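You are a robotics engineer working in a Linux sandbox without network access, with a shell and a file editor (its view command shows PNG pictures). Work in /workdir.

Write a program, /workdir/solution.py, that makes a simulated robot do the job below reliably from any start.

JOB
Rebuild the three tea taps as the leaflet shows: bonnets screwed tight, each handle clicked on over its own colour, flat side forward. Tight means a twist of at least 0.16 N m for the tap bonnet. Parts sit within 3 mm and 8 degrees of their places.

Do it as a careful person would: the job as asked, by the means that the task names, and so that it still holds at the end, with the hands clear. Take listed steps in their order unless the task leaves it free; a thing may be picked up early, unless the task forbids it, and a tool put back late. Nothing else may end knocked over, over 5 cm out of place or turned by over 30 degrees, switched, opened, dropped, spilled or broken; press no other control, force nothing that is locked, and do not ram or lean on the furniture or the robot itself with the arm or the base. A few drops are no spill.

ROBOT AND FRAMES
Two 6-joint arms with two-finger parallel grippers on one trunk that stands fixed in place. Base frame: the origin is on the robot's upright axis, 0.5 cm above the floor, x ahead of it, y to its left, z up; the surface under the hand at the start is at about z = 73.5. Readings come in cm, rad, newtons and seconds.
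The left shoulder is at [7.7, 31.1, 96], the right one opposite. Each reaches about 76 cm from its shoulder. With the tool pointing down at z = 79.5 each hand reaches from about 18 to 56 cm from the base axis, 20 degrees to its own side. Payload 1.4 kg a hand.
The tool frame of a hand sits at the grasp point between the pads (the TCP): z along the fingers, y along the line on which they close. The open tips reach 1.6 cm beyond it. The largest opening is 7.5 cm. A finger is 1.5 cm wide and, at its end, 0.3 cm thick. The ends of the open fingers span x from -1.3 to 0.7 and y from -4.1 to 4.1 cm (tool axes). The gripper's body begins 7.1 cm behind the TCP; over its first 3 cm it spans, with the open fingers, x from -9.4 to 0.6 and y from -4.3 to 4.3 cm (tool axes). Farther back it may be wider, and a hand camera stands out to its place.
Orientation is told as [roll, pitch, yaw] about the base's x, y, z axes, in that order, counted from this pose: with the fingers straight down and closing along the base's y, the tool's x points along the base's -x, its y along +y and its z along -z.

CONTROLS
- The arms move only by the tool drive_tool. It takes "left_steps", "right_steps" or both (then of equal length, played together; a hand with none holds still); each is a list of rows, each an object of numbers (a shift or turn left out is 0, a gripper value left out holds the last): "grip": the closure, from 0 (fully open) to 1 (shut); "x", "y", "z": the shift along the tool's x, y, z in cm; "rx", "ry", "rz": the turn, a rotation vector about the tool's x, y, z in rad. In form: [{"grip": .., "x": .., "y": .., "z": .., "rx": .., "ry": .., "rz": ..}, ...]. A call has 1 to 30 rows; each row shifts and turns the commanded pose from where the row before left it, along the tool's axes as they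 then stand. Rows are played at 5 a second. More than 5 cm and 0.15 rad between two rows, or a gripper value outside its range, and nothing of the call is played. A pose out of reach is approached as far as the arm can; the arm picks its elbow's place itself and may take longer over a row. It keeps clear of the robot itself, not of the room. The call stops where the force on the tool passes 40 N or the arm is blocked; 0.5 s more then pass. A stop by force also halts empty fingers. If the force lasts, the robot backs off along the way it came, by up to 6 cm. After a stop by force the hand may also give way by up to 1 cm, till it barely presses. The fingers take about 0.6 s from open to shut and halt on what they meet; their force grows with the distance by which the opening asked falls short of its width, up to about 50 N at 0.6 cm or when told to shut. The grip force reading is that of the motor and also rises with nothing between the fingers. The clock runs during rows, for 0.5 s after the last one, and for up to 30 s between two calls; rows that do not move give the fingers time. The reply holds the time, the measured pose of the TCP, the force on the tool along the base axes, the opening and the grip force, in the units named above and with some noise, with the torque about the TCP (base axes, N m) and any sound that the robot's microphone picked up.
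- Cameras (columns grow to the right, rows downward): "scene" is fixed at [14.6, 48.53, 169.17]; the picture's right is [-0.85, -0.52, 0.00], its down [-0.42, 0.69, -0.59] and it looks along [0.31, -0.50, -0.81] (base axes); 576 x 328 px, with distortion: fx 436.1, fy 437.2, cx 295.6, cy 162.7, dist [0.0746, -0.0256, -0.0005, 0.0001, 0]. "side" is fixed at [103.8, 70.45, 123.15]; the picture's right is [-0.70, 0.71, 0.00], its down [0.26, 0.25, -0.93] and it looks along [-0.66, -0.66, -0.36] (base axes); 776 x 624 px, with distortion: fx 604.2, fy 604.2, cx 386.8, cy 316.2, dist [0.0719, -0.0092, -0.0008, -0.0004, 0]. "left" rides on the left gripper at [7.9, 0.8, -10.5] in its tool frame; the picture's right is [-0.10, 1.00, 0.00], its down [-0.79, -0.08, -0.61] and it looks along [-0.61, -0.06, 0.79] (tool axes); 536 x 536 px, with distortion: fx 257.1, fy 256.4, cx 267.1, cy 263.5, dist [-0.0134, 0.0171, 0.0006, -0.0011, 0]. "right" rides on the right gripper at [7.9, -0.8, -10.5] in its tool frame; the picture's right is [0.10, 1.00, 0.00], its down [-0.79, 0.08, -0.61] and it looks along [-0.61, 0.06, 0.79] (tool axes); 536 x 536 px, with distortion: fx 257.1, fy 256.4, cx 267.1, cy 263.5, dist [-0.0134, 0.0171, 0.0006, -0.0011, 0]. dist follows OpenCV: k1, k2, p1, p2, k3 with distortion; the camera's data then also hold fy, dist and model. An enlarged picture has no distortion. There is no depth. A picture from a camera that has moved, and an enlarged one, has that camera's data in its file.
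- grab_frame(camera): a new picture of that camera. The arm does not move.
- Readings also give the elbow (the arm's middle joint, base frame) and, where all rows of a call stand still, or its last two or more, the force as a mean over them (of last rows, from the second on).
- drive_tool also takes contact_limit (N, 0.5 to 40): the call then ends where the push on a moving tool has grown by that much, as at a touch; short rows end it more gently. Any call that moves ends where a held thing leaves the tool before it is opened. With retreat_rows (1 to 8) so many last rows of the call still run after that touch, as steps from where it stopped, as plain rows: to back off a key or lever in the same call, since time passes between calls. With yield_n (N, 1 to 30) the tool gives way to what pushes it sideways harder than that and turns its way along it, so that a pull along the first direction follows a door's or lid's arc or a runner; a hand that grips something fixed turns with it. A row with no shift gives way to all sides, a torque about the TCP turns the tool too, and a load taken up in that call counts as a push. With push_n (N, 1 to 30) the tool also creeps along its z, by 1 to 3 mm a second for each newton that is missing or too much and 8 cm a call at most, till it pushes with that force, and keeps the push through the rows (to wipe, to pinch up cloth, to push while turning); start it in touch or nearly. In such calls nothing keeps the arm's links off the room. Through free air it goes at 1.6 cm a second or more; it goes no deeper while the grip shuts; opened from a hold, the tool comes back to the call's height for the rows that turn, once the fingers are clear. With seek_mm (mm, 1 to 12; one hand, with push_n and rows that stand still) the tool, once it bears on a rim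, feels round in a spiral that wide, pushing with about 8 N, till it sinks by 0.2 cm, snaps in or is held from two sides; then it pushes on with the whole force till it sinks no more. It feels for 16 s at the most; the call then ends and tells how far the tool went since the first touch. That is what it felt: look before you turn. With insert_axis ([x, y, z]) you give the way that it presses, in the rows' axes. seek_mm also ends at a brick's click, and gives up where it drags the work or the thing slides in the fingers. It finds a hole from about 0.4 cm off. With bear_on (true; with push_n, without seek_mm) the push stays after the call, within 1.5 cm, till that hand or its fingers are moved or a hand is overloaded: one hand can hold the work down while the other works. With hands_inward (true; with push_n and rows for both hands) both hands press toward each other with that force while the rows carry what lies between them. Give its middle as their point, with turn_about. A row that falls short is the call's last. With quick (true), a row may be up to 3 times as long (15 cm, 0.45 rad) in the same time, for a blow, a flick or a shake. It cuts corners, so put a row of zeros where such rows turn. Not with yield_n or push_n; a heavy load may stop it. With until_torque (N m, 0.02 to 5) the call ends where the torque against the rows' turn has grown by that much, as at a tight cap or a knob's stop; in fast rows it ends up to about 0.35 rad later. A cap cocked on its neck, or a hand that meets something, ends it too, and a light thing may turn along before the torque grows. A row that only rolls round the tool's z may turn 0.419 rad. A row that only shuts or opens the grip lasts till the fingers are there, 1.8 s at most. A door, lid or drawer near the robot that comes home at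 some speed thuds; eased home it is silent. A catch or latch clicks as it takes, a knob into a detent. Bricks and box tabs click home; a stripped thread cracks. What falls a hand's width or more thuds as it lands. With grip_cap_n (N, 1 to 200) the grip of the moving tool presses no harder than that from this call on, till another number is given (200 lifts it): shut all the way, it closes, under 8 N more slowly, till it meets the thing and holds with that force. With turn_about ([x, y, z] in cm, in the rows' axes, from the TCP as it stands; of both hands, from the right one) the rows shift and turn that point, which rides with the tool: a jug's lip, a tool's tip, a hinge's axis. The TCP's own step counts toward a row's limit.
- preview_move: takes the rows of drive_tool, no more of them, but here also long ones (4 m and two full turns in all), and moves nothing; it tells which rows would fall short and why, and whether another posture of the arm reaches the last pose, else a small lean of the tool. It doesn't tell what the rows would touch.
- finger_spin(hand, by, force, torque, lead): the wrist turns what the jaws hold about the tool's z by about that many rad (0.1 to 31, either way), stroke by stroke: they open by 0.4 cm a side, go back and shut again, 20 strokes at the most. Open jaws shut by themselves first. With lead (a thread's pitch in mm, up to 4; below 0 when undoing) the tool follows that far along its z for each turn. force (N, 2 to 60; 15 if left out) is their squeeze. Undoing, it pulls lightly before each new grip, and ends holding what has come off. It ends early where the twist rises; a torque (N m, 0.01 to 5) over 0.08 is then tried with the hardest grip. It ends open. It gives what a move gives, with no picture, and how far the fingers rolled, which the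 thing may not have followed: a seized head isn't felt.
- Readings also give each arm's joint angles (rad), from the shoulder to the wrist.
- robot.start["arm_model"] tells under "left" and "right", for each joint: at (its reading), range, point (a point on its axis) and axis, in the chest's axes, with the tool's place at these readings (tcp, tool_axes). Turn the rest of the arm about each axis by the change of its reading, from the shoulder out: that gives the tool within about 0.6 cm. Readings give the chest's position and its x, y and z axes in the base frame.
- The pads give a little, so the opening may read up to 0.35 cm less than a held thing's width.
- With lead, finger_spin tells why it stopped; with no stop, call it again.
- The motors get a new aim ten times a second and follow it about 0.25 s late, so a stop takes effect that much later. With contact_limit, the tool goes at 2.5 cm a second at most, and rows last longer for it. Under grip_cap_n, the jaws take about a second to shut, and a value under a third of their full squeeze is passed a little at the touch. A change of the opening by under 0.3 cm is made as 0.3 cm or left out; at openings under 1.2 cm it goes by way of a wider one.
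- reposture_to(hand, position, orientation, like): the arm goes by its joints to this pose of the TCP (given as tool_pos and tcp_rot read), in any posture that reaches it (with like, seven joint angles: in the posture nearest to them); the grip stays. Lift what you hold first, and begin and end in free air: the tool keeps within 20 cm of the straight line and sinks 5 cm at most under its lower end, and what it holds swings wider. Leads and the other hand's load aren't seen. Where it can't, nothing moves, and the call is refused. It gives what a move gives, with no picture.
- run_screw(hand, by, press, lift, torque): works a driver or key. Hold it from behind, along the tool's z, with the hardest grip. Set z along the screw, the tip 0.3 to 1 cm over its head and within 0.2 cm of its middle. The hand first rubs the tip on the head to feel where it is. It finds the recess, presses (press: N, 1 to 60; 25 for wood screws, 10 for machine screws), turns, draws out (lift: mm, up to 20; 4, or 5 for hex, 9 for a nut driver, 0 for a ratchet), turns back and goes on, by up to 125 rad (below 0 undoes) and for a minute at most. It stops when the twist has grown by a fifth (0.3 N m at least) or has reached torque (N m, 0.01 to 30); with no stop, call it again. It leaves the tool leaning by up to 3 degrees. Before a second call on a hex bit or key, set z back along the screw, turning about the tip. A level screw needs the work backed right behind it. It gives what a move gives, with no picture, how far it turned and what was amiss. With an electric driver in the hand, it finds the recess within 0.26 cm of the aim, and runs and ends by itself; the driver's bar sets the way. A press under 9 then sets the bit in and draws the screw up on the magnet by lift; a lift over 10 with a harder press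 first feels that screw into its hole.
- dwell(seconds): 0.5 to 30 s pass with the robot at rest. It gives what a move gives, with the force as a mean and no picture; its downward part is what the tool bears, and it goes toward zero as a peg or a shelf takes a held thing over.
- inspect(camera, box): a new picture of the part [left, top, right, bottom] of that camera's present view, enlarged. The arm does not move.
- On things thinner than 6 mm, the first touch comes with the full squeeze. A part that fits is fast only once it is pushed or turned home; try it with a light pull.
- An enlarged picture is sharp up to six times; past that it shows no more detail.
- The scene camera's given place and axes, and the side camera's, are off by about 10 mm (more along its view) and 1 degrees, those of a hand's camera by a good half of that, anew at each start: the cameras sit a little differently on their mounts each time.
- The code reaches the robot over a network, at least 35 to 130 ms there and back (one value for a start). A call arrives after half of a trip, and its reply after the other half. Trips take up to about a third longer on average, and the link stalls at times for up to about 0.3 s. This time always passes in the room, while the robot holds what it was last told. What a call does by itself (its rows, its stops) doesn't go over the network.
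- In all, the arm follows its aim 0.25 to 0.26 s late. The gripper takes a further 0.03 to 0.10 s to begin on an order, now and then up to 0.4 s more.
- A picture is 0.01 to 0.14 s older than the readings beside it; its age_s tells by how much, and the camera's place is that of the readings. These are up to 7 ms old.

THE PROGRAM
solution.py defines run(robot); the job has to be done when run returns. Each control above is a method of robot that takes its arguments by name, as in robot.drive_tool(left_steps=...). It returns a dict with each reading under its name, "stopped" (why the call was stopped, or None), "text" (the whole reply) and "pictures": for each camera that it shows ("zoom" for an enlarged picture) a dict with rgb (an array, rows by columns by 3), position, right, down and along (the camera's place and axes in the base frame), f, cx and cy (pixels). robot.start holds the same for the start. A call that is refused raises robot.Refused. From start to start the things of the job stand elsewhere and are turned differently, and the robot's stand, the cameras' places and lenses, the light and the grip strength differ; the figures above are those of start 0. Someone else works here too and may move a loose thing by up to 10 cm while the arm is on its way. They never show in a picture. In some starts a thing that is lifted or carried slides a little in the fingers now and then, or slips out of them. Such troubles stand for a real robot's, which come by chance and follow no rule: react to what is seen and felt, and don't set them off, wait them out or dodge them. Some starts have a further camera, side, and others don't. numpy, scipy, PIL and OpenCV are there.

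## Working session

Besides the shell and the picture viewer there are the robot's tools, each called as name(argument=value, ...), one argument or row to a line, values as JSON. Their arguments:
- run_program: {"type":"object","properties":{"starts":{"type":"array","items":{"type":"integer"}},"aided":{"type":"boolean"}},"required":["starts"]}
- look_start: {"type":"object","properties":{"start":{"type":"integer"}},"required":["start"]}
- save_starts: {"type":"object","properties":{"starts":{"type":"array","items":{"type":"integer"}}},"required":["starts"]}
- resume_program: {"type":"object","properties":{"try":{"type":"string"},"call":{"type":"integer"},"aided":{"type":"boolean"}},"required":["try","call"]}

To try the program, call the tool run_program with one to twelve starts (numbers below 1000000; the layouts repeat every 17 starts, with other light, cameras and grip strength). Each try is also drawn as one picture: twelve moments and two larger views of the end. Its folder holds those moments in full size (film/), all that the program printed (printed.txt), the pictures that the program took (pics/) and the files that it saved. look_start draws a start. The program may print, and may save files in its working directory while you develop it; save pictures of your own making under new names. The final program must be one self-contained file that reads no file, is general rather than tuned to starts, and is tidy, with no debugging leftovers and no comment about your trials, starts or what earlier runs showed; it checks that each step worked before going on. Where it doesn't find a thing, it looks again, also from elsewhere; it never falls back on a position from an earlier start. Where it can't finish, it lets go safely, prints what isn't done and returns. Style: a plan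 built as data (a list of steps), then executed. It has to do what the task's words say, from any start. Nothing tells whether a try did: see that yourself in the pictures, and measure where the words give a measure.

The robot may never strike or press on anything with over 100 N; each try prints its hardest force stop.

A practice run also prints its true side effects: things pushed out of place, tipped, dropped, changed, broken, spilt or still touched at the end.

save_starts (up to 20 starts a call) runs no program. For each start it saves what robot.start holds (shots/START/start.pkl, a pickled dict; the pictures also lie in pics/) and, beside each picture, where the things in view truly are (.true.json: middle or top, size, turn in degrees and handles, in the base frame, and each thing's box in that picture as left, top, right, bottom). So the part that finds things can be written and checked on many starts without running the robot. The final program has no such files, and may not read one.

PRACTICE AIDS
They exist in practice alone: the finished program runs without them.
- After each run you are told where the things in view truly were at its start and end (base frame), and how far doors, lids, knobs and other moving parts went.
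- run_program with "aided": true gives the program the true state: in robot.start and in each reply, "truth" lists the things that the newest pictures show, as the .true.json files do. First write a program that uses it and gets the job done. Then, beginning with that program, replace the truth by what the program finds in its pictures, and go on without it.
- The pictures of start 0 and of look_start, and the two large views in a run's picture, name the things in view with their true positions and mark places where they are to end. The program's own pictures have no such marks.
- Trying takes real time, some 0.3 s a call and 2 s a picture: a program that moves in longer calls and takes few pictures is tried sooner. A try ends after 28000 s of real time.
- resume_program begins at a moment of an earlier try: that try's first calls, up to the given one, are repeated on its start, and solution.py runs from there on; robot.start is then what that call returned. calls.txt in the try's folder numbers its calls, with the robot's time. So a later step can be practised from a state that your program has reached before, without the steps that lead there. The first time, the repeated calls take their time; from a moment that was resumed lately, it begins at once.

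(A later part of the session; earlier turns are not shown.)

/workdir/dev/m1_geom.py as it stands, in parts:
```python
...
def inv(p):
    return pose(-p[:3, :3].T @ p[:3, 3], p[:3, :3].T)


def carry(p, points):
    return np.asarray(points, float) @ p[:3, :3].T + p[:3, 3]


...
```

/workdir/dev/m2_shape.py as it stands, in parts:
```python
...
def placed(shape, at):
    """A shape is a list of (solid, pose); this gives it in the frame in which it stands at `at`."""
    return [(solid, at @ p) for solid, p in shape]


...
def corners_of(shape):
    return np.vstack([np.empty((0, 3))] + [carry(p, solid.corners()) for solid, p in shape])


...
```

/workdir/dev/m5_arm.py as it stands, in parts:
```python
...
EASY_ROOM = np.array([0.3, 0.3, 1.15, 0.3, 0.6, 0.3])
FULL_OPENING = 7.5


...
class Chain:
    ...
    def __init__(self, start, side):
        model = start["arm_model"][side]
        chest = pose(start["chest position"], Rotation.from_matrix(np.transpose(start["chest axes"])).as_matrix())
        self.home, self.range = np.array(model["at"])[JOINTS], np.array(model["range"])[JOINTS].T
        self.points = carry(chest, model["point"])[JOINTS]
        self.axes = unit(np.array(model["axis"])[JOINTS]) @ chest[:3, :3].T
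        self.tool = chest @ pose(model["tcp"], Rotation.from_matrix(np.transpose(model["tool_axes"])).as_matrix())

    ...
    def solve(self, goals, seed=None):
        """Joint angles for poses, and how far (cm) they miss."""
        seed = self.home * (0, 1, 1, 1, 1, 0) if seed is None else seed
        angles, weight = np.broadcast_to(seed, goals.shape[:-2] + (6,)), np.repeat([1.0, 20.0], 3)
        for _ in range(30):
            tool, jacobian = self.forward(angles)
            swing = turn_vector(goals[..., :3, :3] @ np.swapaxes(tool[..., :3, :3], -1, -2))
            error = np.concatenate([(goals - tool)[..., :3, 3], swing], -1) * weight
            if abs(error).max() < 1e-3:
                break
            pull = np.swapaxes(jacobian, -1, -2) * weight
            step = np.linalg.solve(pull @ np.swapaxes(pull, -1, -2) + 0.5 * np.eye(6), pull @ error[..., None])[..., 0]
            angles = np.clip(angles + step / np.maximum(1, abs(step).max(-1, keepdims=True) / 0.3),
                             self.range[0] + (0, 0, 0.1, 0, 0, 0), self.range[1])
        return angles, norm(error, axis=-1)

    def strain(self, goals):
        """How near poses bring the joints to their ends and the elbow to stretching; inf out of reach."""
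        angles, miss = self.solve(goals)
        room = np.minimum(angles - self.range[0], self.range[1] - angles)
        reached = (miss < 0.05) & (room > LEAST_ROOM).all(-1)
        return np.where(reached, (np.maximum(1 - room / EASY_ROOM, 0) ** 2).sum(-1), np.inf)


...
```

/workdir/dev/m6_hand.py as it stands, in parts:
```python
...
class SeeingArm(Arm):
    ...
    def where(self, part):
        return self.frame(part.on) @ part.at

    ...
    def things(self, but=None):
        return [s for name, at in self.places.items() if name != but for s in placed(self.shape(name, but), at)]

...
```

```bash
        return Sight(view, self.camera, self.things(but) + placed(self.shape(self.side, but), self.tool))

    def picture(self, points=None):
        """The whole view, or an enlargement that holds these points."""
        low, high = np.zeros(2), self.wide.size
        if points is not None:
            pixels = self.wide.project(carry(inv(self.camera), points))
            half = np.clip(np.ptp(pixels, axis=0).max() / 2 + 22, 60, high.min() / 2)
            middle = np.clip((pixels.min(0) + pixels.max(0)) / 2, half, high - half)
            low, high = middle - half, middle + half
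        reply = self.robot.inspect(camera=self.side, box=[int(edge) for edge in (*low, *high)])
        note_pic(self, reply, mount=self.mount, places=dict(self.places), zoom=points is not None, parts=[(p.name, p.on, p.at, p.colour) for p in self.parts], fits=[])  #dev
        return View(reply["pictures"]["zoom"])

    def calibrate(self):
        """Finds how the camera sits on the hand from where it shows the fingers."""
        doubt = spread((0.35, 0.35, 0.7), 0.4 * DEG, self.mount)
        fit = locate(hand_shape(self.opening), np.eye(4), doubt, Sight(self.picture(), self.mount, ()), 36)
        say('mount', self.side, to_twist(fit.pose) * [1, 1, 1, 57, 57, 57], fit.support)  #dev
        if fit.support > 0.55:
            self.mount = inv(fit.pose) @ self.mount
        return fit.support > 0.55

    def anchor(self, name, at):
        """What stands on the table is level: any lean that it seems to have is the hand's."""
        level = about(self.tool[:3, 3], align(at[:3, 2], UP))
        self.skew = inv(self.posture) @ level @ self.tool
        self.places[name], self.seen_from[name] = level @ at, self.tool

    def find(self, name, view):
        """Searches a picture for the stand or a board."""
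        sight = self.sight(view, name)
        if name == "stand":
            guesses = match_pattern(sight, stand_pattern(), TABLE_HEIGHT + 1, np.arange(-60, 61, 5) * DEG)
        else:
            spots = match_pattern(sight, board_pattern(), TABLE_HEIGHT + 1, np.arange(-45, 45, 5) * DEG)
            guesses = [spot @ flat_pose(0, 0, 0, k * np.pi / 2) for spot in spots for k in range(4)]
        fits = []
        for guess in (raised(guess, -1) for guess in guesses):
            doubt = spread(1.0, (0, 0, 0.1)) + spread(0.5, 3 * DEG, inv(guess) @ self.tool)
            fits.append(locate(self.shape(name), guess, doubt, sight, 10))
        fit = max(fits, key=lambda fit: fit.support * min(fit.count, 150))
        note_fit(name, fit)  #dev
        say('find', len(LOG) - 1, self.side, name, np.array([f.support for f in fits]), fit.count)  #dev
        found = fit.support > 0.5 and fit.count > 100
        if found:
            self.anchor(name, fit.pose)
        return found

    def look(self, name):
        """Measures the place of the stand or a board afresh."""
        guess, gone = self.places[name], to_twist(inv(self.seen_from.get(name, np.eye(4))) @ self.tool)
        far = min(norm(gone[:3]) + 15 * norm(gone[3:]), 25)
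        doubt = spread(0.15 + 0.04 * far, (0.3 + 0.07 * far) * DEG, inv(guess) @ self.tool)
        fit = locate(self.shape(name), guess, doubt, self.sight(self.picture(), name), 8 + far)
        note_fit(name, fit)  #dev
        say('   look', len(LOG) - 1, name, fit.support, fit.count, 'shift', carry(fit.pose @ inv(guess), self.tool[:3, 3]) - self.tool[:3, 3], to_twist(inv(guess) @ fit.pose)[3:] / DEG)  #dev
        seen = fit.support > 0.42 and fit.count > 60
        if seen:
            self.anchor(name, fit.pose)
        return seen

    def examine(self, part, doubt, reach=0.5):
        """Fits a part to an enlarged picture; doubt is a covariance in the part's frame."""
        guess = self.where(part)
        view = self.picture(corners_of(placed(part.shape, guess)))
        pixels = reach * view.f / norm((guess - self.camera)[:3, 3])
        fit = locate(part.shape, guess, doubt, self.sight(view, part), pixels)
        note_fit(self.parts.index(part), fit)  #dev
        say('   examine', len(LOG) - 1, part.name, part.on, fit.support, fit.count, 'moved', carry(fit.pose, part.middle) - carry(guess, part.middle), turn_vector((fit.pose @ inv(guess))[:3, :3]) / DEG, true_near(part, fit.pose))  #dev
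        seen = fit.support > 0.3 and fit.count > 30
        if seen:
            part.at = inv(self.frame(part.on)) @ fit.pose
        return seen

    def colours(self, points):
        """The colours that the camera shows at these points."""
        view = self.picture(points)
        pixels = view.project(carry(inv(self.camera), points))[None].astype(np.float32)
        return chroma(cv2.remap(cv2.medianBlur(view.smooth, 5), pixels, None, cv2.INTER_LINEAR))[0]

    def outline(self, opening):
        """Points all over the fingers, the gripper's body and the camera."""
        points = [carry(self.mount, list(itertools.product((-2, 0, 2), (-2, 0, 2), (-3, 0.5))))]
        for solid, _ in hand_shape(round(opening, 1)):
            for corners in (block.points for block in getattr(solid, "solids", [solid])):
                points += [(a + b) / 2 for a, b in itertools.combinations_with_replacement(corners, 2)]
        return np.unique(np.vstack(points).round(1), axis=0)

    def clearance(self, poses, points, but=None):
        """For each pose of the tool, how far these points of it surely stay from the table and the things."""
        places = np.vstack([carry(p, points) for p in poses])
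        table = min(self.places.values(), key=lambda at: norm((at - poses[0])[:3, 3]))[2, 3]
        gaps = np.minimum(distance_to(self.things(but), places), places[:, 2] - table)
        return (gaps.reshape(len(poses), -1) - 0.05 * norm((points - PAD) * (1, 0, 1), axis=1)).min(1)

    def costs(self, poses, part):
        """How awkward it is to come down to each of these poses with the fingers round a part."""
        flat = poses.reshape(-1, 4, 4)
        costs = np.where(flat[:, 2, 2] < -0.15, 0.0, np.inf)
        for height, weight in ((0, 1.0), (2.5, 0.2), (5.5, 0.2)):
            live = np.flatnonzero(np.isfinite(costs))
            if len(live):
                costs[live] += weight * self.chain.strain(raised(flat[live], height) @ inv(self.skew))
            live = np.flatnonzero(np.isfinite(costs))
            if len(live):
                gap = self.clearance(raised(flat[live], height + 0.3), self.outline(part.kind.gape), part)
                costs[live] += weight * np.where(gap > 0.1, np.maximum(0.8 - gap, 0) ** 2, np.inf)
        return costs.reshape(poses.shape[:-2])

    def travel(self, goal, opening=None):
        """Up, across and down, as high as it takes to stay clear of things."""
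        load = corners_of(placed(self.held.shape, self.held.at) if self.held else [])[::3]
        points, ends = np.vstack([self.outline(max(self.opening, opening or 0)), load]), (self.tool, goal)
        for height in min(end[2, 3] for end in ends) + np.arange(0, 24, 1.5):
            tops = [raised(end, max(height - end[2, 3], 0)) for end in ends]
            across = self.arc(*tops)
            if not self.places or self.clearance([tops[0], *across], points).min() > 1.6:
                break
        self.follow(self.line(self.tool, tops[0], 2) + across + self.line(tops[1], goal, 2), learn=0.3, opening=opening)
        if self.stopped:
            raise Trouble("the arm was stopped on its way")

    def stand_at(self, x, y, z, yaw, tilt, opening=None):
        """Goes to a pose given for the left arm, or to its mirror image."""
        self.travel(pose((x, y * self.outward, z), tool_rotation(yaw * self.outward * DEG, tilt * DEG)), opening)
E
cat > m7_work.py <<'E'
from m6_hand import *  #dev

# ---------------------------------------------------------------- handling parts

UPRIGHT_TILT = 23 * DEG
TILTS = np.arange(-42, 74, 5) * DEG
SPINS = np.arange(-180, 180, 10) * DEG
TILT_COSTS = 0.4 * (TILTS[:, None] - UPRIGHT_TILT) ** 2
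FEELING = ((0, 0), (0, 0), (0.2, 0), (-0.2, 0), (0, 0.2), (0, -0.2), (0.4, 0), (-0.4, 0))
TIGHT_READING = 0.36
HARDEST_PUSH = 30


def grip_on(part, tilt, spin):
    """The tool's pose in the frame of a part that it holds."""
    rotation = tool_rotation(spin, tilt)
    return pose(UP * part.kind.hold - rotation @ PAD, rotation)


def in_tap(tap, z, yaw=0.0):
    return flat_pose(0, TAPS[tap], z, yaw)


def cheapest(costs):
    """Tilt and spin at the least entry of a table of grip costs."""
    row, column = np.unravel_index(costs.argmin(), costs.shape)
    return TILTS[row], SPINS[column]


class Hand(SeeingArm):
    """Takes, fits, screws and presses parts."""

    def take(self, reply):
        super().take(reply)
        for sound in re.findall("snap|pop", str(reply.get("heard"))) if self.held else ():
            self.held.clicked = sound == "snap"

    def play(self, aims, opening=None, **options):
        super().play(aims, opening, **options)
        if self.held and opening is None:
            if self.stopped:
                self.take(self.robot.dwell(seconds=1))
            if self.opening < 0.7 * self.held.kind.width - 0.2:
                self.lose(self.held, "slipped out of the fingers")

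    def lose(self, part, how):
        part.on, part.at, part.tap = None, inv(self.places["stand"]) @ self.where(part), None
        raise Trouble(f"the {part.name} {how}")

    def grip_costs(self, part, at):
        """A table, by tilt and spin, of how awkward each grip is on a part at this pose."""
        usable = abs(np.sin(SPINS)) < (0.01 if part.name == "handle" else 2)
        costs = np.full((len(TILTS), len(SPINS)), np.inf)
        costs[:, usable] = self.costs(at @ [[grip_on(part, t, s) for s in SPINS[usable]] for t in TILTS], part)
        return costs

    def tap_costs(self, part, tap, grips):
        """A table, by grip and the part's yaw, of how awkward it is to put a part in a tap."""
        seats = self.places["stand"] @ [in_tap(tap, part.kind.release, yaw) for yaw in SPINS]
        askew = 0.5 * wrap(SPINS, np.pi) ** 2 if part.name == "handle" else 0
        return self.costs(seats @ np.array(grips)[:, None], part) + askew

    def must_see(self, name):
        if not self.look(name):
            self.go(raised(self.tool, 3))
            if not (self.look(name) or self.find(name, self.picture())):
                raise Trouble(f"the {name} is not in sight")

    def servo(self, name, goal, point=PAD, within=0.1):
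        """Takes the tool to a pose given in the frame of the stand or a board, and checks by looking."""
        for _ in range(3):
            self.settle(self.places[name] @ goal, point, within)
            self.look(name)
            say('   servo miss', carry(self.places[name] @ goal, point) - carry(self.tool, point))  #dev
            if self.misses(self.places[name] @ goal, point) < 1.4 * within:
                break

    def lower(self, goal, force):
        """Sinks to goal in short steps, or till it bears with this force. Gives the height that is left."""
        push = 0
        for _ in range(30):
            left = (self.tool - goal)[2, 3]
            if left < 0.08 or push > force:
                break
            self.follow([raised(goal, max(left - 0.35, 0))], push=push)
            say('      lower', len(LOG) - 1, push, carry(self.tool, PAD) - carry(goal, PAD), self.force, self.opening)  #dev
            push = push + 1.5 if left - (self.tool - goal)[2, 3] < 0.1 else 0
        if push:
            self.follow([self.tool])
        return (self.tool - goal)[2, 3]

    def see_resting(self, part):
        loose = spread((0.15, 0.15, 0.03), (0.005, 0.005, 0.05), pose(part.middle, part.at[:3, :3].T))
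        return self.examine(part, spread((0.05, 0.05, 0.4), (0.03, 0.03, 0.15)) if part.tap else loose, 0.6)

    def see_held(self):
        pads = inv(self.held.at) @ pose(PAD)
        doubt = spread((0.05, 0.05, 0.05), (0.015, 0.06, 0.015), pads) + spread((0, 0, 0.2), 0)
        return self.examine(self.held, doubt, 0.7)

    def come_over(self, part, grip):
        """Brings the open fingers to just above a part and measures where it is."""
        top = corners_of(placed(part.shape, part.at))[:, 2].max() - carry(part.at @ grip, PAD)[2] + 0.8
        self.travel(raised(self.where(part) @ grip, top + 3), part.kind.gape)
        self.must_see(part.on)
        self.servo(part.on, raised(part.at @ grip, top + 0.7), within=0.2)
        if not self.see_resting(part):
            self.lose(part, "is not where it was")

    def close_on(self, part, grip):
        """Brings the fingers down round a part and shuts them."""
        ground = part.on
        self.go(raised(self.where(part) @ grip, 0.1), step=0.6, learn=0.3)
        self.servo(ground, part.at @ grip)
        self.grip(0, part.kind.squeeze)
        say('   closed', len(LOG) - 1, self.opening, carry(self.tool, PAD) - carry(self.where(part) @ grip, PAD))  #dev
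        if abs(self.opening - part.kind.width) > 0.45:
            self.grip(part.kind.gape)
            raise Trouble(f"the fingers missed the {part.name}")

    def take_hold(self, part, grip):
        self.come_over(part, grip)
        self.close_on(part, grip)
        self.look(part.on)
        part.on, part.at = self.side, inv(self.tool) @ self.where(part)
        part.at[1, 3] -= carry(part.at, UP * part.kind.hold)[1]

    def pick(self, part, grip):
        self.take_hold(part, grip)
        part.tap = None
        self.see_held()  #dev
        self.go(raised(self.tool, 3), step=0.5)

    def let_go(self, ground, tap=None):
        """Opens the fingers and lifts them clear of the part."""
        part = self.held
        at = inv(self.places[ground]) @ self.where(part)
        self.grip(part.kind.gape)
        part.on, part.at, part.tap = ground, at, tap
        self.go(raised(self.tool, 3.5), step=0.7, learn=0.3)

    def put_in(self, tap):
        """Lowers the held part into a tap or over its stem, feeling round if it does not go."""
        part, kind = self.held, self.held.kind
        costs = self.tap_costs(part, tap, [inv(part.at)])
        yaw = SPINS[costs.argmin()]

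        def goal(z):
            return in_tap(tap, z, yaw) @ inv(part.at)

        self.travel(self.places["stand"] @ goal(kind.clear + 3))
        self.must_see("stand")
        self.see_held()
        for ahead, aside in FEELING:
            nudge = pose(turn(UP * yaw_of(goal(0))) @ (ahead, aside, 0))
            self.servo("stand", nudge @ goal(kind.clear + 0.45), part.at[:3, 3])
            self.see_held()
            self.settle(self.places["stand"] @ nudge @ goal(kind.clear + 0.35), part.at[:3, 3], 0.14)
            left = self.lower(self.places["stand"] @ nudge @ goal(kind.release), 5)
            say('   LOWERED', part.name, tap, ahead, aside, left)  #dev
            if left < 0.4:
                self.look("stand")
                self.see_held()  #dev
                return self.let_go("stand", tap)
            self.go(self.places["stand"] @ nudge @ goal(kind.clear + 0.45), step=0.5)
        raise Trouble(f"the {part.name} does not go into the {tap} tap")

    def poke(self, tap, z, tilt, spin, force):
        """Presses down in the middle of a tap with shut fingertips, to this height at most."""
        rotation = tool_rotation(spin, tilt)
        tip = np.array([0.3, 0, 1.6])
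        goal = pose(in_tap(tap, z)[:3, 3] - rotation @ tip, rotation)
        self.travel(self.places["stand"] @ raised(goal, 5), 0)
        self.grip(0)
        self.must_see("stand")
        self.servo("stand", raised(goal, 3.2), tip)
        left = self.lower(self.places["stand"] @ goal, force)
        self.go(self.places["stand"] @ raised(goal, 5), step=0.7)
        return left

    def twist_reading(self, axis):
        """The torque (N m) against a clockwise turn about the upright through this point."""
        return (self.torque + np.cross(self.tool[:3, 3] - axis, self.force) / 100)[2]

    def screw_stroke(self, part, span):
        """Turns the gripped bonnet clockwise by up to span. Tells whether it has come tight."""
        axis, first = carry(self.places["stand"], (0, TAPS[part.tap], 0)), self.tool
        turned, readings = 0.0, [0.0]
        while turned < span - 0.01:
            angles = turned + np.linspace(0, min((5 if readings[-1] > 0.15 else 15) * DEG, span - turned), 4)[1:]
            start, turned = raised(first, (self.tool - first)[2, 3]), angles[-1]
            poses = [about(axis, turn(-UP * angle)) @ start for angle in angles]
            self.follow(poses, push=3, twist=0.15 if readings[-1] > 0.15 else 0)
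            readings.append(self.twist_reading(axis))
            say('      tw', len(LOG) - 1, turned / DEG, 'lag', wrap(yaw_of(self.tool) - yaw_of(poses[-1])) / DEG, 'tz', readings[-1], carry(self.tool, PAD) - carry(poses[-1], PAD), self.force, self.opening)  #dev
            if min(readings[-2:]) > TIGHT_READING - 0.1 and readings[-1] > TIGHT_READING:
                return True
            if self.stopped or self.misses(poses[-1], PAD) > 0.7:
                break
        return False

    def screw(self, part, tilt, spin, span):
        """Screws a bonnet down, stroke by stroke."""
        grip = grip_on(part, tilt, spin)
        self.come_over(part, grip)
        for _ in range(14):
            part.at = in_tap(part.tap, part.at[2, 3])
            say('   STROKE', part.at[2, 3])  #dev
            self.close_on(part, grip)
            first = self.tool
            tight = self.screw_stroke(part, span)
            self.follow([self.tool])
            self.grip(part.kind.gape + 0.4)
            if tight:
                break
            back = np.linspace(wrap(yaw_of(self.tool) - yaw_of(first)), 0, 14)
            self.follow([raised(self.where(part) @ grip_on(part, tilt, spin + angle), 0.2) for angle in back])
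            self.see_resting(part)
        self.go(raised(self.tool, 3.5), step=0.7)
        return tight

    def straighten(self, part, grip):
        """Turns a handle on its stem till its flat side is forward, and presses till it clicks."""
        self.take_hold(part, grip)
        for _ in range(3):
            self.see_held()
            at = inv(self.places["stand"]) @ self.where(part)
            askew = wrap(yaw_of(at), np.pi)
            goal = self.places["stand"] @ in_tap(part.tap, at[2, 3], yaw_of(at) - askew) @ inv(part.at)
            say('   askew', askew / DEG, lean_of(at) / DEG, at[:3, 3])  #dev
            if abs(askew) < 2 * DEG and lean_of(at) < 2 * DEG:
                break
            self.go(goal, step=0.3, push=1)
            self.look("stand")
        for push in range(6, HARDEST_PUSH + 1, 2):
            if part.clicked or (goal - self.tool)[2, 3] > 0.9:
                break
            self.follow([raised(goal, (self.tool - goal)[2, 3])], push=push)
            say('      push', len(LOG) - 1, push, carry(self.tool, PAD) - carry(goal, PAD), self.force, self.opening)  #dev
        self.follow([raised(goal, (self.tool - goal)[2, 3])], push=3)
        self.follow([self.tool])
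        self.look("stand")
        self.see_held()
        self.let_go("stand", part.tap)

    def back_off(self):
        """Frees the hand after a step that did not work."""
        self.follow([self.tool])
        if not self.held:
            self.grip(max(self.opening, 3.0))
        self.go(raised(self.tool, np.clip(TABLE_HEIGHT + 24 - self.tool[2, 3], 0, 5)), step=0.7)

    def park(self):
        if self.tool[0, 3] > 32 or self.tool[1, 3] * self.outward < 30:
            self.stand_at(30, 33, 97, 0, 20)
E
cat > m9_job.py <<'E'
from m7_work import *  #dev

# ---------------------------------------------------------------- the job

Step = namedtuple("Step", "action part tap")
PLAN = [
    Step("survey", None, None),
    *(Step(action, "plug", tap) for tap in reversed(TAPS) for action in ("fit", "seat")),
    *(Step("fit", "stem", tap) for tap in reversed(TAPS)),
    *(Step("fit", "spring", tap) for tap in reversed(TAPS)),
    *(Step(action, "bonnet", tap) for tap in TAPS for action in ("fit", "tighten")),
    *(Step(action, "handle", tap) for tap in TAPS for action in ("fit", "click")),
]
ATTEMPTS = 4
CALIBRATION_POSES = ((32, 25, 96, 0, -5), (34, 30, 92, 0, -15), (30, 20, 94, -20, -10))
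SURVEY_POSES = ((34, 18, 98, 0, 25), (38, 26, 100, 0, 20), (36, 8, 100, -10, 20), (42, 20, 96, 0, 20), (30, 30, 102, 0, 15))


class Job:
    def __init__(self, robot):
        self.robot = robot
        self.parts = [Part(name, kind.board, pose((kind.column, y, BOARD_TOP[kind.board])))
                      for name, kind in KINDS.items() for y in BOARD_ROWS]
        self.hands = [Hand(robot, side, self.parts) for side in ("left", "right")]

    def use(self, hand):
        for other in self.hands:
            if other is not hand:
                other.park()
        return hand

    def easiest(self, costs_of):
        """The hand, tilt and spin with the least cost; the other hand makes room."""
        costs, hand = min(((costs_of(hand) + TILT_COSTS, hand) for hand in self.hands), key=lambda pair: pair[0].min())
        if not np.isfinite(costs.min()):
            raise Trouble("no hand reaches it")
        say('   EASIEST', hand.side, np.array(cheapest(costs)) / DEG, costs.min())  #dev
        return self.use(hand), *cheapest(costs)

    def part_in(self, name, tap):
        return next((part for part in self.parts if (part.name, part.tap) == (name, tap)), None)

    def survey(self, *_):
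        """Finds the cameras' mounts, the stand, the boards and the handles' colours."""
        for hand, board in zip(self.hands, BOARD_TOP):
            for spot in CALIBRATION_POSES:
                hand.stand_at(*spot, FULL_OPENING)
                if hand.calibrate():
                    break
            else:
                raise Trouble(f"the {hand.side} camera does not show its fingers")
            missing = [board, "stand"]
            for spot in SURVEY_POSES:
                self.use(hand).stand_at(*spot, 0)
                view = hand.picture()
                missing = [name for name in missing if not hand.find(name, view)]
                if not missing:
                    break
            else:
                raise Trouble(f"the {missing[0]} is not found")
        for hand, other in itertools.permutations(self.hands):
            for name, at in list(other.places.items()):
                hand.places.setdefault(name, hand.places["stand"] @ inv(other.places["stand"]) @ at)
        self.read_colours(self.hands[1])
        dev_scene(self)  #dev

    def read_colours(self, hand):
        handles = [part for part in self.parts if part.name == "handle"]
        spots = [(0, y, z) for y in (-0.7, 0, 0.7) for z in np.linspace(1, 6, 8)]
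        seen = hand.colours(np.vstack([carry(hand.where(part), spots) for part in handles]))
        seen = np.median(seen.reshape(len(handles), -1, 3), axis=1)
        order = max(itertools.permutations(TAPS), key=lambda order: (unit(seen) * unit([TINTS[c] for c in order])).sum())
        say('colours', order, seen.ravel())  #dev
        for part, colour in zip(handles, order):
            part.colour = colour

    def fetch(self, name, tap):
        """Takes up the spare part that is easiest to bring to a tap."""
        spares = [part for part in self.parts if part.name == name and not part.tap and part.colour in ("any", tap)]
        spares = [part for part in spares if part.on or dev_lost(self, part)]  #dev
        if not spares: raise Trouble('no spare')  #dev
        options = []
        for hand in self.hands:
            putting = hand.tap_costs(spares[0], tap, [grip_on(spares[0], tilt, 0) for tilt in TILTS]).min(1)
            options += [(hand.grip_costs(part, hand.where(part)) + 1.5 * putting[:, None] + TILT_COSTS, hand, part)
                        for part in spares]
        costs, hand, part = min(options, key=lambda option: option[0].min())
        if not np.isfinite(costs.min()):
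            raise Trouble(f"no hand can bring a {name} to the {tap} tap")
        say('   FETCH', hand.side, self.parts.index(part), np.array(cheapest(costs)) / DEG, costs.min())  #dev
        self.use(hand).pick(part, grip_on(part, *cheapest(costs)))
        return hand

    def fit(self, name, tap):
        """Brings a part to its tap."""
        hand = next((hand for hand in self.hands if hand.held), None) or self.fetch(name, tap)
        part = hand.held
        hand.put_in(tap)
        hand.look("stand")
        part.at = in_tap(tap, part.at[2, 3], yaw_of(part.at))
        seen = hand.see_resting(part)
        say('   NOW', seen, part.at[:3, 3], lean_of(part.at) / DEG, yaw_of(part.at) / DEG)  #dev
        if name == "plug":
            say('   tint', hand.colours(carry(hand.places['stand'], [(0, TAPS[tap], 9.5), (0, TAPS[tap], 10.5)])).ravel())  #dev
            if not seen:
                part.at = in_tap(tap, part.kind.seat)
        elif not seen:
            hand.lose(part, f"did not stay in the {tap} tap")

    def seat(self, name, tap):
        """Pushes a plug that stands proud down into its tap."""
        part = self.part_in(name, tap)
        if part.at[2, 3] > part.kind.seat + 0.3:
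            hand, tilt, spin = self.easiest(lambda hand: hand.grip_costs(part, hand.places["stand"] @ in_tap(tap, 9)))
            left = hand.poke(tap, part.kind.seat + 2, tilt, spin, 14)
            say('   POKED', left)  #dev
            if left > 0.5:
                raise Trouble(f"the plug sticks in the {tap} tap")
        part.at = in_tap(tap, part.kind.seat)

    def tighten(self, name, tap):
        part, count = self.part_in(name, tap), 10
        part.at = in_tap(tap, part.at[2, 3])

        def stroke_costs(hand):
            costs = hand.grip_costs(part, hand.where(part))
            return np.max([np.roll(costs, k, axis=1) for k in range(count)], axis=0)

        hand, tilt, spin = self.easiest(stroke_costs)
        tight = hand.screw(part, tilt, spin, np.ptp(SPINS[:count]))
        hand.look("stand")
        hand.see_resting(part)
        say('   TIGHT', tight, part.at[:3, 3], lean_of(part.at) / DEG)  #dev
        if not tight or part.at[2, 3] > part.kind.seat + 0.35:
            raise Trouble(f"the bonnet of the {tap} tap is not tight")

    def click(self, name, tap):
        part = self.part_in(name, tap)
        straight = part.at @ flat_pose(0, 0, 0, -wrap(yaw_of(part.at), np.pi))
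        hand, tilt, spin = self.easiest(
            lambda hand: sum(hand.grip_costs(part, hand.places["stand"] @ at) for at in (part.at, straight)))
        hand.straighten(part, grip_on(part, tilt, spin))
        hand.look("stand")
        hand.see_resting(part)
        say('   CLICKED', part.clicked, part.at[:3, 3], lean_of(part.at) / DEG, yaw_of(part.at) / DEG)  #dev
        if not part.clicked or abs(wrap(yaw_of(part.at), np.pi)) > 5 * DEG:
            raise Trouble(f"the {tap} handle is not clicked on straight")

    def carry_out(self, step):
        """Tries a step a few times. Gives what went wrong, or None."""
        for attempt in range(ATTEMPTS):
            note_step(self, step, attempt)  #dev
            try:
                for hand in self.hands if attempt else ():
                    hand.back_off()
                return getattr(self, step.action)(step.part, step.tap)
            except (Trouble, self.robot.Refused) as trouble:
                problem = str(trouble)
                say('TROUBLE', len(LOG) - 1, problem)  #dev
        return problem


def run(robot):
    job, undone = Job(robot), []
    for step in PLAN:
        if dev_skip(job, step): continue  #dev
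        if any(failed.tap in (None, step.tap) for failed in undone) or any(hand.held for hand in job.hands):
            undone.append(step)
        elif problem := job.carry_out(step):
            print(problem)
            undone.append(step)
    for hand in job.hands:
        hand.back_off()
        hand.park()
    print("Not done:", len(undone))
E
python3 - <<'E'
def sub(f,a,b,n=1):
    s=open(f).read();assert a in s,(f,a);open(f,'w').write(s.replace(a,b,n))
sub('m1_geom.py','import itertools\n','import itertools\nimport re\n')
sub('m3_things.py','self.colour, self.tap = "any", None','self.colour, self.tap, self.clicked = "any", None, False')
sub('m4_vision.py',"        say('   pattern', scores.max(), cells[i, j], yaws[k] / DEG)  #dev\n","")
E
cat > devlog.py <<'E'
import pickle as _pk, time as _tm
np.set_printoptions(precision=2, suppress=True, linewidth=200)
LOG = []
SNAPS = {}
RESUME = None
def say(*a):
    open('out.txt', 'a').write(' '.join('%.2f' % x if isinstance(x, (float, np.floating)) else str(x) for x in a) + '\n')
class Budget(BaseException): pass
def note_move(arm, reply):
    if not hasattr(arm, 'aim'): return
    if len(LOG) > 2800: raise Budget()
    r = {a: b for a, b in reply.items() if a not in ('pictures', 'text')}
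    LOG.append(dict(kind='move', side=arm.side, aim=arm.aim, read=arm.posture, skew=arm.skew, q=arm.angles, sag=arm.sag, r=r))
    if r.get('heard') or r['stopped']: say('   !!', len(LOG) - 1, r['time'], r['stopped'], r.get('heard'))
def _pack(reply):
    p = dict(list(reply['pictures'].values())[0]); p['rgb'] = cv2.imencode('.jpg', np.asarray(p['rgb']), [cv2.IMWRITE_JPEG_QUALITY, 95, cv2.IMWRITE_JPEG_SAMPLING_FACTOR, cv2.IMWRITE_JPEG_SAMPLING_FACTOR_444])[1]
    return p
def note_pic(arm, reply, **k):
    LOG.append(dict(kind='pic', side=arm.side, pic=_pack(reply), read=arm.posture, skew=arm.skew, w=arm.opening, truth=reply.get('truth'), **k))
def save_log():
    _pk.dump(LOG, open('log.pkl', 'wb')); _pk.dump(SNAPS, open('snaps.pkl', 'wb'))
    say('END calls', len(LOG), 'cpu', _tm.process_time())
def note_fit(what, fit):
    next(e for e in LOG[::-1] if e['kind'] == 'pic')['fits'].append((what, fit.pose, fit.support))
def true_near(part, at):
    T = [t for t in next(e for e in LOG[::-1] if e['kind'] == 'pic')['truth'] or [] if part.name in t['name']]
    if not T: return ''
    c = carry(at, part.middle); t = min(T, key=lambda t: norm(c - t['centre']))
    return 'TRUE %s tilt %s yaw %s d %s' % (t['centre'], t['tilt'], t['yaw'], (c - t['centre']).round(1))
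def note_step(job, step, attempt):
    say('STEP', PLAN.index(step), 'call', len(LOG), *step, 'attempt', attempt)
    SNAPS[len(LOG)] = _pk.dumps((PLAN.index(step), [vars(p) for p in job.parts], [{k: v for k, v in vars(h).items() if k not in ('robot', 'parts', 'wide', 'chain')} for h in job.hands],
        {k: ({c: {**p, 'rgb': np.shape(p['rgb'])} for c, p in v.items()} if k == 'pictures' else v) for k, v in job.robot.start.items()}))
def dev_skip(job, step):
    global RESUME
    if not RESUME: return False
    if PLAN.index(step) < RESUME[0]: return True
    for p, d in zip(job.parts, RESUME[1]): vars(p).update({**d, 'kind': p.kind})
    for h, d in zip(job.hands, RESUME[2]): vars(h).update(d)
    RESUME = None
def dev_scene(job):
    for h in job.hands: h.park(); h.stand_at(16, 54, 100, 65, 0)
    for cam in ('scene', 'side'):
        if cam not in job.robot.start['pictures']: continue
        v = View(job.robot.start['pictures'][cam])
        for y in (-30, 0, 30):
            px = v.project(carry(inv(v.stated), [(x, y + d, 74) for x in (30, 72) for d in (-17, 17)]))
            r = job.robot.inspect(camera=cam, box=[int(e) for e in (*np.maximum(px.min(0), 0), *np.minimum(px.max(0), v.size))])
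            LOG.append(dict(kind='scene', cam=cam, y=y, pic=_pack(r), truth=r.get('truth'), places=dict(job.hands[0].places), parts=[(p.name, p.on, p.at, p.colour) for p in job.parts]))
    say('SCENE', len(LOG) - 1)
    for h in job.hands: h.stand_at(30, 33, 97, 0, 20)
def dev_lost(job, part):
    if not getattr(part, 'noted', 0):
        part.noted = 1; say('LOST', part.name, part.at[:3, 3]); dev_scene(job)
        for h in job.hands:
            for spot in ((38, 26, 96, 0, 10), (36, 6, 96, -10, 10)):
                h.stand_at(*spot, 0); h.look('stand')
            h.park()
    return False
E
sed -i 's/\[vars(p) for p in job.parts\]/[{**vars(p), "kind": 0} for p in job.parts]/' devlog.py
cat > build.py <<'E'
"""python3 dev/build.py [final | dev | experiment.py] [RUN CALL]: joins the modules into solution.py (with RUN CALL: for resume_program)"""
import sys,glob,re,pickle,base64
D='/workdir/dev/';mode=sys.argv[1] if len(sys.argv)>1 else 'dev'
out=[]
for f in sorted(glob.glob(D+'m[0-9]*.py')):
    L=[l for l in open(f).read().split('\n') if not re.match(r'from m\d\w* import \*',l)]
    if mode=='final': L=[l for l in L if not l.endswith('#dev')]
    out.append('\n'.join(L).strip('\n'))
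    if mode!='final' and f.endswith('m1_geom.py'): out.append(open(D+'devlog.py').read())
if mode not in('final','dev'): out.append(open(D+mode).read())
if len(sys.argv)>2:
    s=pickle.load(open(f'/workdir/runs/{sys.argv[2]}/snaps.pkl','rb'))[int(sys.argv[3])]
    out.append('import base64\nRESUME=_pk.loads(base64.b64decode(%r))'%base64.b64encode(s))
if mode!='final': out.append('''_run=run
class _Proxy:
    def __init__(s,r,start): s._r=r;s.start=start
    def __getattr__(s,k): return getattr(s._r,k)
def run(robot):
    import traceback
    if RESUME:
        st=RESUME[3]
        for p in st['pictures'].values(): p['rgb']=np.zeros(p['rgb'],np.uint8)
        robot=_Proxy(robot,st)
    try: _run(robot)
    except (Exception,Budget): say(traceback.format_exc());print(traceback.format_exc()[-600:])
    finally: save_log()''')
open('/workdir/solution.py','w').write('\n\n\n'.join(out)+'\n')
compile(open('/workdir/solution.py').read(),'solution.py','exec')
E
python3 build.py dev && cat > dry.py <<'E'
"""dry run of the grip planning on all layouts"""
import sys,pickle,time;sys.path.insert(0,'/workdir')
import solution as S
from solution import *
S.say=lambda *a:None
LY=pickle.load(open('/workdir/tmp/layouts.pkl','rb'))
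class R: pass
def mk(s):
    r=R();r.start=pickle.load(open(f'/workdir/shots/{s}/start.pkl','rb'));job=Job(r)
    for h in job.hands: h.places=dict(LY[s]);h.park=lambda:None
    return job
if __name__=='__main__':
  for s in map(int,sys.argv[1:]):
    job=mk(s);out=[];t0=time.time()
    for step in PLAN:
        try:
            if step.action=='fit':
                def pick(h):
                    def f(part,grip):
                        f.e=h.chain.solve(h.where(part)@grip)[0][2];f.y=yaw_of(h.where(part)@grip);part.on,part.at=h.side,inv(grip)
                    return f
                for h in job.hands: h.pick=pick(h)
                h=job.fetch(step.part,step.tap);p=h.held;c=h.tap_costs(p,step.tap,[inv(p.at)]);g=inv(p.at)
                p.on,p.tap,p.at='stand',step.tap,in_tap(step.tap,p.kind.seat,SPINS[c.argmin()]);T=h.where(p)@g
                out.append('%s%s t%.0f y%.0f/%.0f e%.1f/%.1f'%(step.part[:2],h.side[0],180-lean_of(T)/DEG,h.pick.y/DEG,yaw_of(T)/DEG,h.pick.e,h.chain.solve(T)[0][2]))
            if step.action=='tighten':
                p=job.part_in(step.part,step.tap)
                def sc(h):
                    c=h.grip_costs(p,h.where(p));return np.max([np.roll(c,k,1) for k in range(10)],0)
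                h,t,sp=job.easiest(sc);out.append('T%s t%.0f y%.0f'%(h.side[0],t/DEG,yaw_of(h.where(p)@grip_on(p,t,sp))/DEG))
            if step.action=='click':
                p=job.part_in(step.part,step.tap);st=p.at@flat_pose(0,0,0,-wrap(yaw_of(p.at),np.pi))
                h,t,sp=job.easiest(lambda h:sum(h.grip_costs(p,h.places['stand']@a) for a in(p.at,st)));p.at=st;out.append('C%s t%.0f'%(h.side[0],t/DEG))
        except Trouble as e: out.append('FAIL '+str(e))
    print(s,' | '.join(out),round(time.time()-t0))
E
OMP_NUM_THREADS=1 python3 dry.py 0 1 3 4 12
```

```text
0 plr t33 y31/-48 e1.0/1.5 | pll t28 y-99/-38 e1.7/1.2 | pll t18 y-109/-28 e1.7/1.3 | stl t43 y-89/-48 e1.4/1.2 | stl t33 y-89/-48 e1.4/1.3 | stl t23 y-89/-58 e1.3/1.4 | spl t43 y-69/-48 e1.3/1.2 | spl t28 y-59/-38 e1.3/1.2 | spl t23 y-19/-68 e1.2/1.4 | bor t28 y-61/42 e1.6/1.2 | Tl t23 y12 | bor t18 y-71/32 e1.3/1.2 | Tr t23 y72 | bor t18 y-11/-38 e1.3/1.4 | Tr t23 y42 | har t43 y29/2 e1.7/1.2 | Cl t28 | har t33 y29/2 e1.2/1.4 | Cr t28 | har t38 y29/2 e1.1/1.8 | Cr t23 25
1 plr t33 y45/-56 e1.1/1.5 | pll t38 y-95/-46 e1.6/1.2 | pll t28 y-105/-36 e1.6/1.2 | str t43 y45/-56 e1.2/1.5 | stl t43 y-85/-46 e1.4/1.3 | stl t33 y-95/-36 e1.3/1.3 | spl t48 y-65/-46 e1.4/1.0 | spl t38 y-65/-46 e1.3/1.1 | spl t28 y-45/-36 e1.3/1.2 | bor t28 y85/34 e2.0/1.2 | Tl t38 y14 | bor t23 y-105/4 e2.1/1.4 | Tr t23 y74 | bor t18 y75/-46 e2.2/1.4 | Tr t23 y34 | har t38 y-25/4 e2.2/1.2 | Cl t38 | har t28 y-25/-6 e2.1/1.3 | Cr t28 | har t23 y-25/-6 e2.0/1.5 | Cr t23 24
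3 pll t33 y-80/-42 e1.8/1.2 | pll t18 y-90/-32 e1.9/1.2 | pll t13 y-110/-2 e1.8/1.4 | stl t33 y-80/-42 e1.5/1.2 | stl t23 y-90/-32 e1.5/1.3 | stl t23 y-100/-92 e1.5/1.4 | spl t33 y-60/-42 e1.4/1.2 | spl t23 y-60/-32 e1.3/1.3 | spl t23 y-70/-92 e1.3/1.4 | bor t38 y-52/48 e1.4/1.2 | Tl t23 y-12 | bor t28 y-32/38 e1.3/1.2 | Tl t28 y8 | bor t28 y-2/-12 e1.2/1.4 | Tr t28 y78 | har t48 y38/18 e1.5/1.2 | Cl t23 | har t43 y38/8 e1.1/1.4 | Cl t33 | har t53 y38/8 e1.1/1.9 | Cr t28 24
4 pll t38 y-69/-34 e1.8/1.3 | pll t23 y-89/-34 e1.7/1.2 | pll t18 y-99/-4 e1.6/1.4 | stl t38 y-69/-34 e1.4/1.2 | stl t28 y-79/-34 e1.4/1.3 | stl t23 y-79/-64 e1.3/1.4 | spl t38 y-49/-34 e1.4/1.2 | spl t28 y-39/-34 e1.3/1.3 | spl t23 y-9/-64 e1.3/1.4 | bol t38 y-51/-84 e1.1/1.5 | Tl t23 y16 | bor t33 y-71/36 e1.8/1.2 | Tl t28 y16 | bor t28 y-91/26 e1.6/1.3 | Tr t33 y76 | har t53 y19/16 e2.1/1.1 | Cl t28 | har t43 y19/6 e2.0/1.2 | Cl t38 | har t33 y19/6 e1.8/1.2 | Cr t33 22
12 pll t43 y-73/-38 e1.4/1.2 | pll t28 y-73/-38 e1.3/1.2 | pll t23 y-43/-28 e1.3/1.4 | stl t43 y-53/-38 e1.4/1.1 | stl t33 y-33/-38 e1.3/1.3 | stl t33 y-13/-68 e1.3/1.4 | spl t43 y-23/-38 e1.3/1.1 | spl t38 y-3/-58 e1.2/1.4 | spl t43 y-3/-28 e1.2/1.9 | bor t38 y71/42 e2.1/1.3 | Tl t28 y22 | bor t23 y101/32 e2.1/1.1 | Tr t33 y72 | bor t18 y-99/22 e2.1/1.3 | Tr t23 y72 | har t43 y1/12 e2.3/1.1 | Cl t33 | har t33 y1/2 e2.1/1.2 | Cr t38 | har t23 y1/2 e1.9/1.2 | Cr t28 22
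```

```bash
cd /workdir/dev && cat > sub.py <<'E'
def sub(f,a,b,n=1):
    f='/workdir/dev/'+f;s=open(f).read();assert a in s,(f,a);open(f,'w').write(s.replace(a,b,n))
E
python3 - <<'E'
from sub import sub
sub('m5_arm.py','''FULL_OPENING = 7.5
''','''TURNING_COST = np.array([0.1, 0, 0, 0, 0.2, 0.08])
FULL_OPENING = 7.5
''')
sub('m5_arm.py','''        self.points = carry(chest''','''        self.ahead = self.home * (0, 1, 1, 1, 1, 0)
        self.points = carry(chest''')
sub('m5_arm.py','seed = self.home * (0, 1, 1, 1, 1, 0) if seed is None else seed','seed = self.ahead if seed is None else seed')
sub('m5_arm.py','''        return np.where(reached, (np.maximum(1 - room / EASY_ROOM, 0) ** 2).sum(-1), np.inf)''','''        strain = np.maximum(1 - room / EASY_ROOM, 0) ** 2 + TURNING_COST * (angles - self.ahead) ** 2
        return np.where(reached, strain.sum(-1), np.inf)''')
sub('m6_hand.py','''        costs = np.where(flat[:, 2, 2] < -0.15, 0.0, np.inf)
''','''        across = inv(self.places["stand"])
        bench, lens = corners_of(placed(self.things(), across))[:, 1], (across @ flat @ self.mount)[:, 1, 3]
        costs = np.where(flat[:, 2, 2] < -0.15, 0.03 * (lens - lens.clip(bench.min(), bench.max())) ** 2, np.inf)
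''')
sub('m6_hand.py','''with the fingers round a part."""
        flat''','''with the fingers round a part. The camera
        should not swing out beyond the boards, where other things stand."""
        flat''')
E
python3 build.py dev; OMP_NUM_THREADS=1 python3 dry.py 0 1 3 4 7 8 11 & OMP_NUM_THREADS=1 python3 dry.py 12 13 14 15 2; wait
```

```text
12 pll t43 y-13/-48 e1.9/1.2 | pll t28 y-3/-38 e1.8/1.2 | pll t18 y-3/-28 e1.4/1.2 | stl t43 y-3/-48 e1.7/1.1 | stl t33 y7/-38 e1.5/1.3 | stl t33 y-13/-28 e1.3/1.6 | spl t43 y-3/-48 e1.3/1.1 | spl t33 y7/-38 e1.1/1.3 | spl t43 y-3/-28 e1.2/1.9 | bol t43 y-59/-28 e1.0/1.9 | Tl t23 y12 | bor t23 y-39/32 e2.3/1.1 | Tr t33 y82 | bor t13 y1/22 e2.2/1.1 | Tr t18 y72 | har t38 y1/22 e2.2/1.0 | Cl t28 | har t28 y1/12 e2.0/1.1 | Cr t33 | har t23 y1/12 e1.9/1.2 | Cr t28 23
13 pll t48 y-21/-52 e2.1/1.2 | pll t33 y-11/-42 e1.9/1.2 | pll t23 y-11/-32 e1.9/1.2 | stl t48 y-11/-52 e1.8/1.1 | stl t38 y-11/-42 e1.8/1.3 | stl t28 y-1/-32 e1.7/1.3 | spl t48 y-1/-52 e1.9/1.1 | spl t38 y-1/-42 e1.5/1.3 | spl t33 y-11/-32 e1.1/1.5 | bor t33 y1/38 e1.9/1.2 | Tl t28 y18 | bor t23 y-9/28 e1.7/1.3 | Tr t23 y78 | bor t33 y31/18 e1.9/1.8 | Tr t18 y68 | har t38 y1/18 e1.5/1.2 | Cr t43 | har t33 y1/8 e1.3/1.4 | Cr t28 | har t33 y1/8 e1.3/1.7 | Cr t23 24
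14 pll t38 y-7/-44 e2.2/1.2 | pll t23 y3/-34 e2.1/1.2 | pll t13 y3/-24 e2.1/1.2 | stl t38 y3/-44 e2.0/1.2 | stl t28 y3/-34 e2.0/1.3 | stl t18 y13/-24 e1.9/1.3 | spl t38 y3/-44 e1.8/1.2 | spl t28 y13/-34 e1.7/1.3 | spl t23 y13/-24 e1.8/1.5 | bor t43 y50/46 e2.0/1.2 | Tl t18 y26 | bor t28 y20/36 e2.0/1.1 | Tl t28 y16 | bor t23 y10/26 e1.8/1.2 | Tr t28 y76 | har t48 y-10/26 e1.9/1.2 | Cl t23 | har t38 y-10/16 e1.6/1.2 | Cr t38 | har t28 y-10/16 e1.2/1.2 | Cr t33 24
15 pll t38 y13/-46 e2.1/1.1 | pll t28 y3/-36 e2.0/1.2 | pll t18 y-7/-26 e1.9/1.3 | stl t43 y3/-46 e1.9/1.2 | stl t28 y3/-36 e1.7/1.2 | stl t23 y-7/-26 e1.7/1.4 | spl t43 y3/-46 e1.7/1.2 | spl t28 y-7/-36 e1.4/1.2 | spl t23 y-7/-26 e1.4/1.4 | bor t38 y-3/44 e1.9/1.3 | Tl t18 y14 | bor t28 y-3/34 e1.7/1.3 | Tr t33 y84 | bor t18 y7/24 e1.3/1.3 | Tr t18 y64 | har t43 y-3/24 e1.4/1.2 | Cl t28 | har t33 y-3/14 e1.1/1.3 | Cr t33 | har t38 y-3/14 e1.2/1.7 | Cr t28 25
2 plr t38 y48/18 e1.0/2.0 | pll t33 y-12/-42 e2.2/1.2 | pll t23 y-2/-32 e2.0/1.2 | stl t48 y-22/-52 e2.2/1.1 | stl t33 y-2/-42 e1.9/1.1 | stl t28 y-12/-32 e1.8/1.3 | spl t48 y-2/-52 e1.9/1.1 | spl t33 y-12/-42 e1.6/1.1 | spl t28 y-12/-32 e1.4/1.3 | bor t33 y17/38 e1.9/1.3 | Tl t28 y18 | bor t23 y17/28 e1.6/1.3 | Tr t23 y78 | bor t18 y7/18 e1.4/1.4 | Tr t18 y68 | har t38 y-13/18 e1.5/1.2 | Cr t43 | har t33 y-13/8 e1.3/1.4 | Cr t28 | har t33 y-13/8 e1.2/1.7 | Cr t23 24
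0 plr t33 y31/22 e1.0/1.9 | pll t28 y-19/-38 e2.1/1.2 | pll t18 y-9/-28 e1.9/1.3 | stl t43 y-19/-48 e2.1/1.2 | stl t28 y-9/-38 e1.9/1.2 | stl t23 y-9/-28 e1.7/1.4 | spl t43 y1/-48 e1.9/1.2 | spl t28 y-9/-38 e1.5/1.2 | spl t23 y-19/-28 e1.2/1.4 | bor t28 y-1/42 e1.9/1.2 | Tl t18 y12 | bor t23 y-1/32 e1.6/1.4 | Tr t23 y82 | bor t18 y-11/22 e1.3/1.5 | Tr t13 y62 | har t38 y29/12 e1.6/1.2 | Cl t23 | har t33 y29/12 e1.2/1.5 | Cr t28 | har t38 y29/12 e1.1/1.8 | Cr t23 27
1 plr t33 y55/14 e1.1/1.9 | plr t43 y55/24 e1.1/1.9 | pll t28 y-5/-36 e2.1/1.2 | str t38 y45/14 e1.0/2.0 | stl t38 y-5/-46 e2.0/1.1 | stl t33 y-15/-36 e1.9/1.3 | spl t48 y-5/-46 e1.9/1.0 | spl t38 y-15/-46 e1.7/1.1 | spl t28 y-15/-36 e1.3/1.2 | bor t28 y25/34 e2.4/1.2 | Tl t33 y14 | bor t18 y15/24 e2.3/1.2 | Tr t23 y74 | bor t8 y-15/14 e2.1/1.2 | Tr t18 y64 | har t33 y-25/14 e2.1/1.1 | Cr t38 | har t23 y-25/4 e1.9/1.2 | Cr t28 | har t18 y-25/-6 e1.9/1.3 | Cr t18 25
3 pll t28 y-10/-42 e2.3/1.0 | pll t18 y10/-32 e2.1/1.2 | pll t13 y-0/-22 e2.0/1.4 | stl t33 y-10/-42 e2.1/1.2 | stl t23 y-0/-32 e1.9/1.3 | stl t23 y10/-22 e1.9/1.7 | spl t33 y-0/-42 e1.8/1.2 | spl t23 y10/-32 e1.5/1.3 | spl t23 y-10/-22 e1.5/1.7 | bor t38 y8/48 e1.9/1.2 | Tl t18 y18 | bor t28 y8/38 e1.4/1.2 | Tl t23 y8 | bor t28 y-2/28 e1.2/1.5 | Tr t23 y78 | har t43 y38/28 e1.4/1.1 | Cl t18 | har t43 y38/18 e1.1/1.5 | Cr t38 | har t53 y38/18 e1.1/2.0 | Cr t28 25
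4 pll t33 y-9/-34 e2.2/1.1 | pll t23 y1/-34 e2.0/1.2 | pll t18 y11/-24 e1.9/1.4 | stl t38 y1/-44 e2.0/1.2 | stl t28 y1/-34 e1.8/1.3 | stl t23 y11/-24 e1.7/1.5 | spl t38 y1/-44 e1.7/1.2 | spl t28 y1/-34 e1.5/1.3 | spl t23 y11/-24 e1.4/1.5 | bol t38 y-51/-24 e1.1/1.9 | Tl t18 y26 | bor t33 y-31/36 e2.1/1.2 | Tl t28 y16 | bor t23 y9/26 e2.0/1.2 | Tr t28 y76 | har t53 y19/26 e2.1/1.2 | Cl t23 | har t43 y19/16 e2.0/1.3 | Cr t43 | har t33 y19/16 e1.8/1.3 | Cr t33 25
7 plr t33 y64/26 e1.0/1.5 | plr t48 y64/36 e1.1/1.6 | pll t18 y4/-24 e2.5/1.2 | str t43 y64/26 e1.1/1.7 | stl t28 y4/-34 e2.4/1.1 | stl t18 y4/-24 e2.2/1.1 | spr t48 y54/26 e0.9/1.8 | spl t28 y-6/-34 e2.1/1.1 | spl t23 y4/-24 e2.0/1.3 | bor t43 y8/46 e2.1/1.1 | Tl t23 y26 | bor t33 y8/36 e1.9/1.2 | Tl t38 y16 | bor t28 y8/26 e1.8/1.3 | Tr t28 y66 | har t48 y8/26 e1.7/1.1 | Cl t28 | har t38 y8/16 e1.4/1.1 | Cr t43 | har t33 y8/16 e1.3/1.3 | Cr t33 23
8 plr t43 y64/24 e1.0/2.0 | pll t23 y14/-36 e2.2/1.1 | pll t13 y4/-26 e2.1/1.2 | str t48 y54/24 e1.0/2.1 | stl t28 y4/-36 e2.1/1.2 | stl t18 y-6/-26 e1.9/1.3 | spl t38 y4/-46 e2.0/1.1 | spl t28 y-6/-36 e1.9/1.3 | spl t23 y-6/-26 e1.8/1.5 | bor t33 y11/44 e1.7/1.1 | Tl t18 y14 | bor t23 y1/34 e1.4/1.2 | Tr t28 y84 | bor t18 y11/24 e1.3/1.3 | Tr t18 y74 | har t43 y11/24 e1.3/1.3 | Cl t23 | har t38 y11/14 e1.2/1.5 | Cr t33 | har t38 y11/14 e1.1/1.7 | Cr t23 26
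11 pll t48 y-7/-54 e2.1/1.2 | pll t33 y-7/-44 e1.8/1.1 | pll t28 y-17/-34 e1.6/1.3 | stl t48 y-7/-44 e1.8/1.1 | stl t38 y-7/-44 e1.5/1.2 | stl t28 y-17/-34 e1.2/1.3 | spl t48 y-7/-44 e1.4/1.1 | spl t38 y-7/-44 e1.1/1.3 | spl t43 y-17/-34 e1.2/1.7 | bor t28 y27/36 e2.3/1.0 | Tl t28 y16 | bor t18 y17/26 e2.2/1.1 | Tr t23 y76 | bor t13 y-13/16 e2.2/1.3 | Tr t18 y66 | har t38 y-23/16 e2.1/1.2 | Cl t38 | har t28 y-23/6 e1.9/1.2 | Cr t28 | har t23 y-23/6 e1.9/1.4 | Cr t23 22
```

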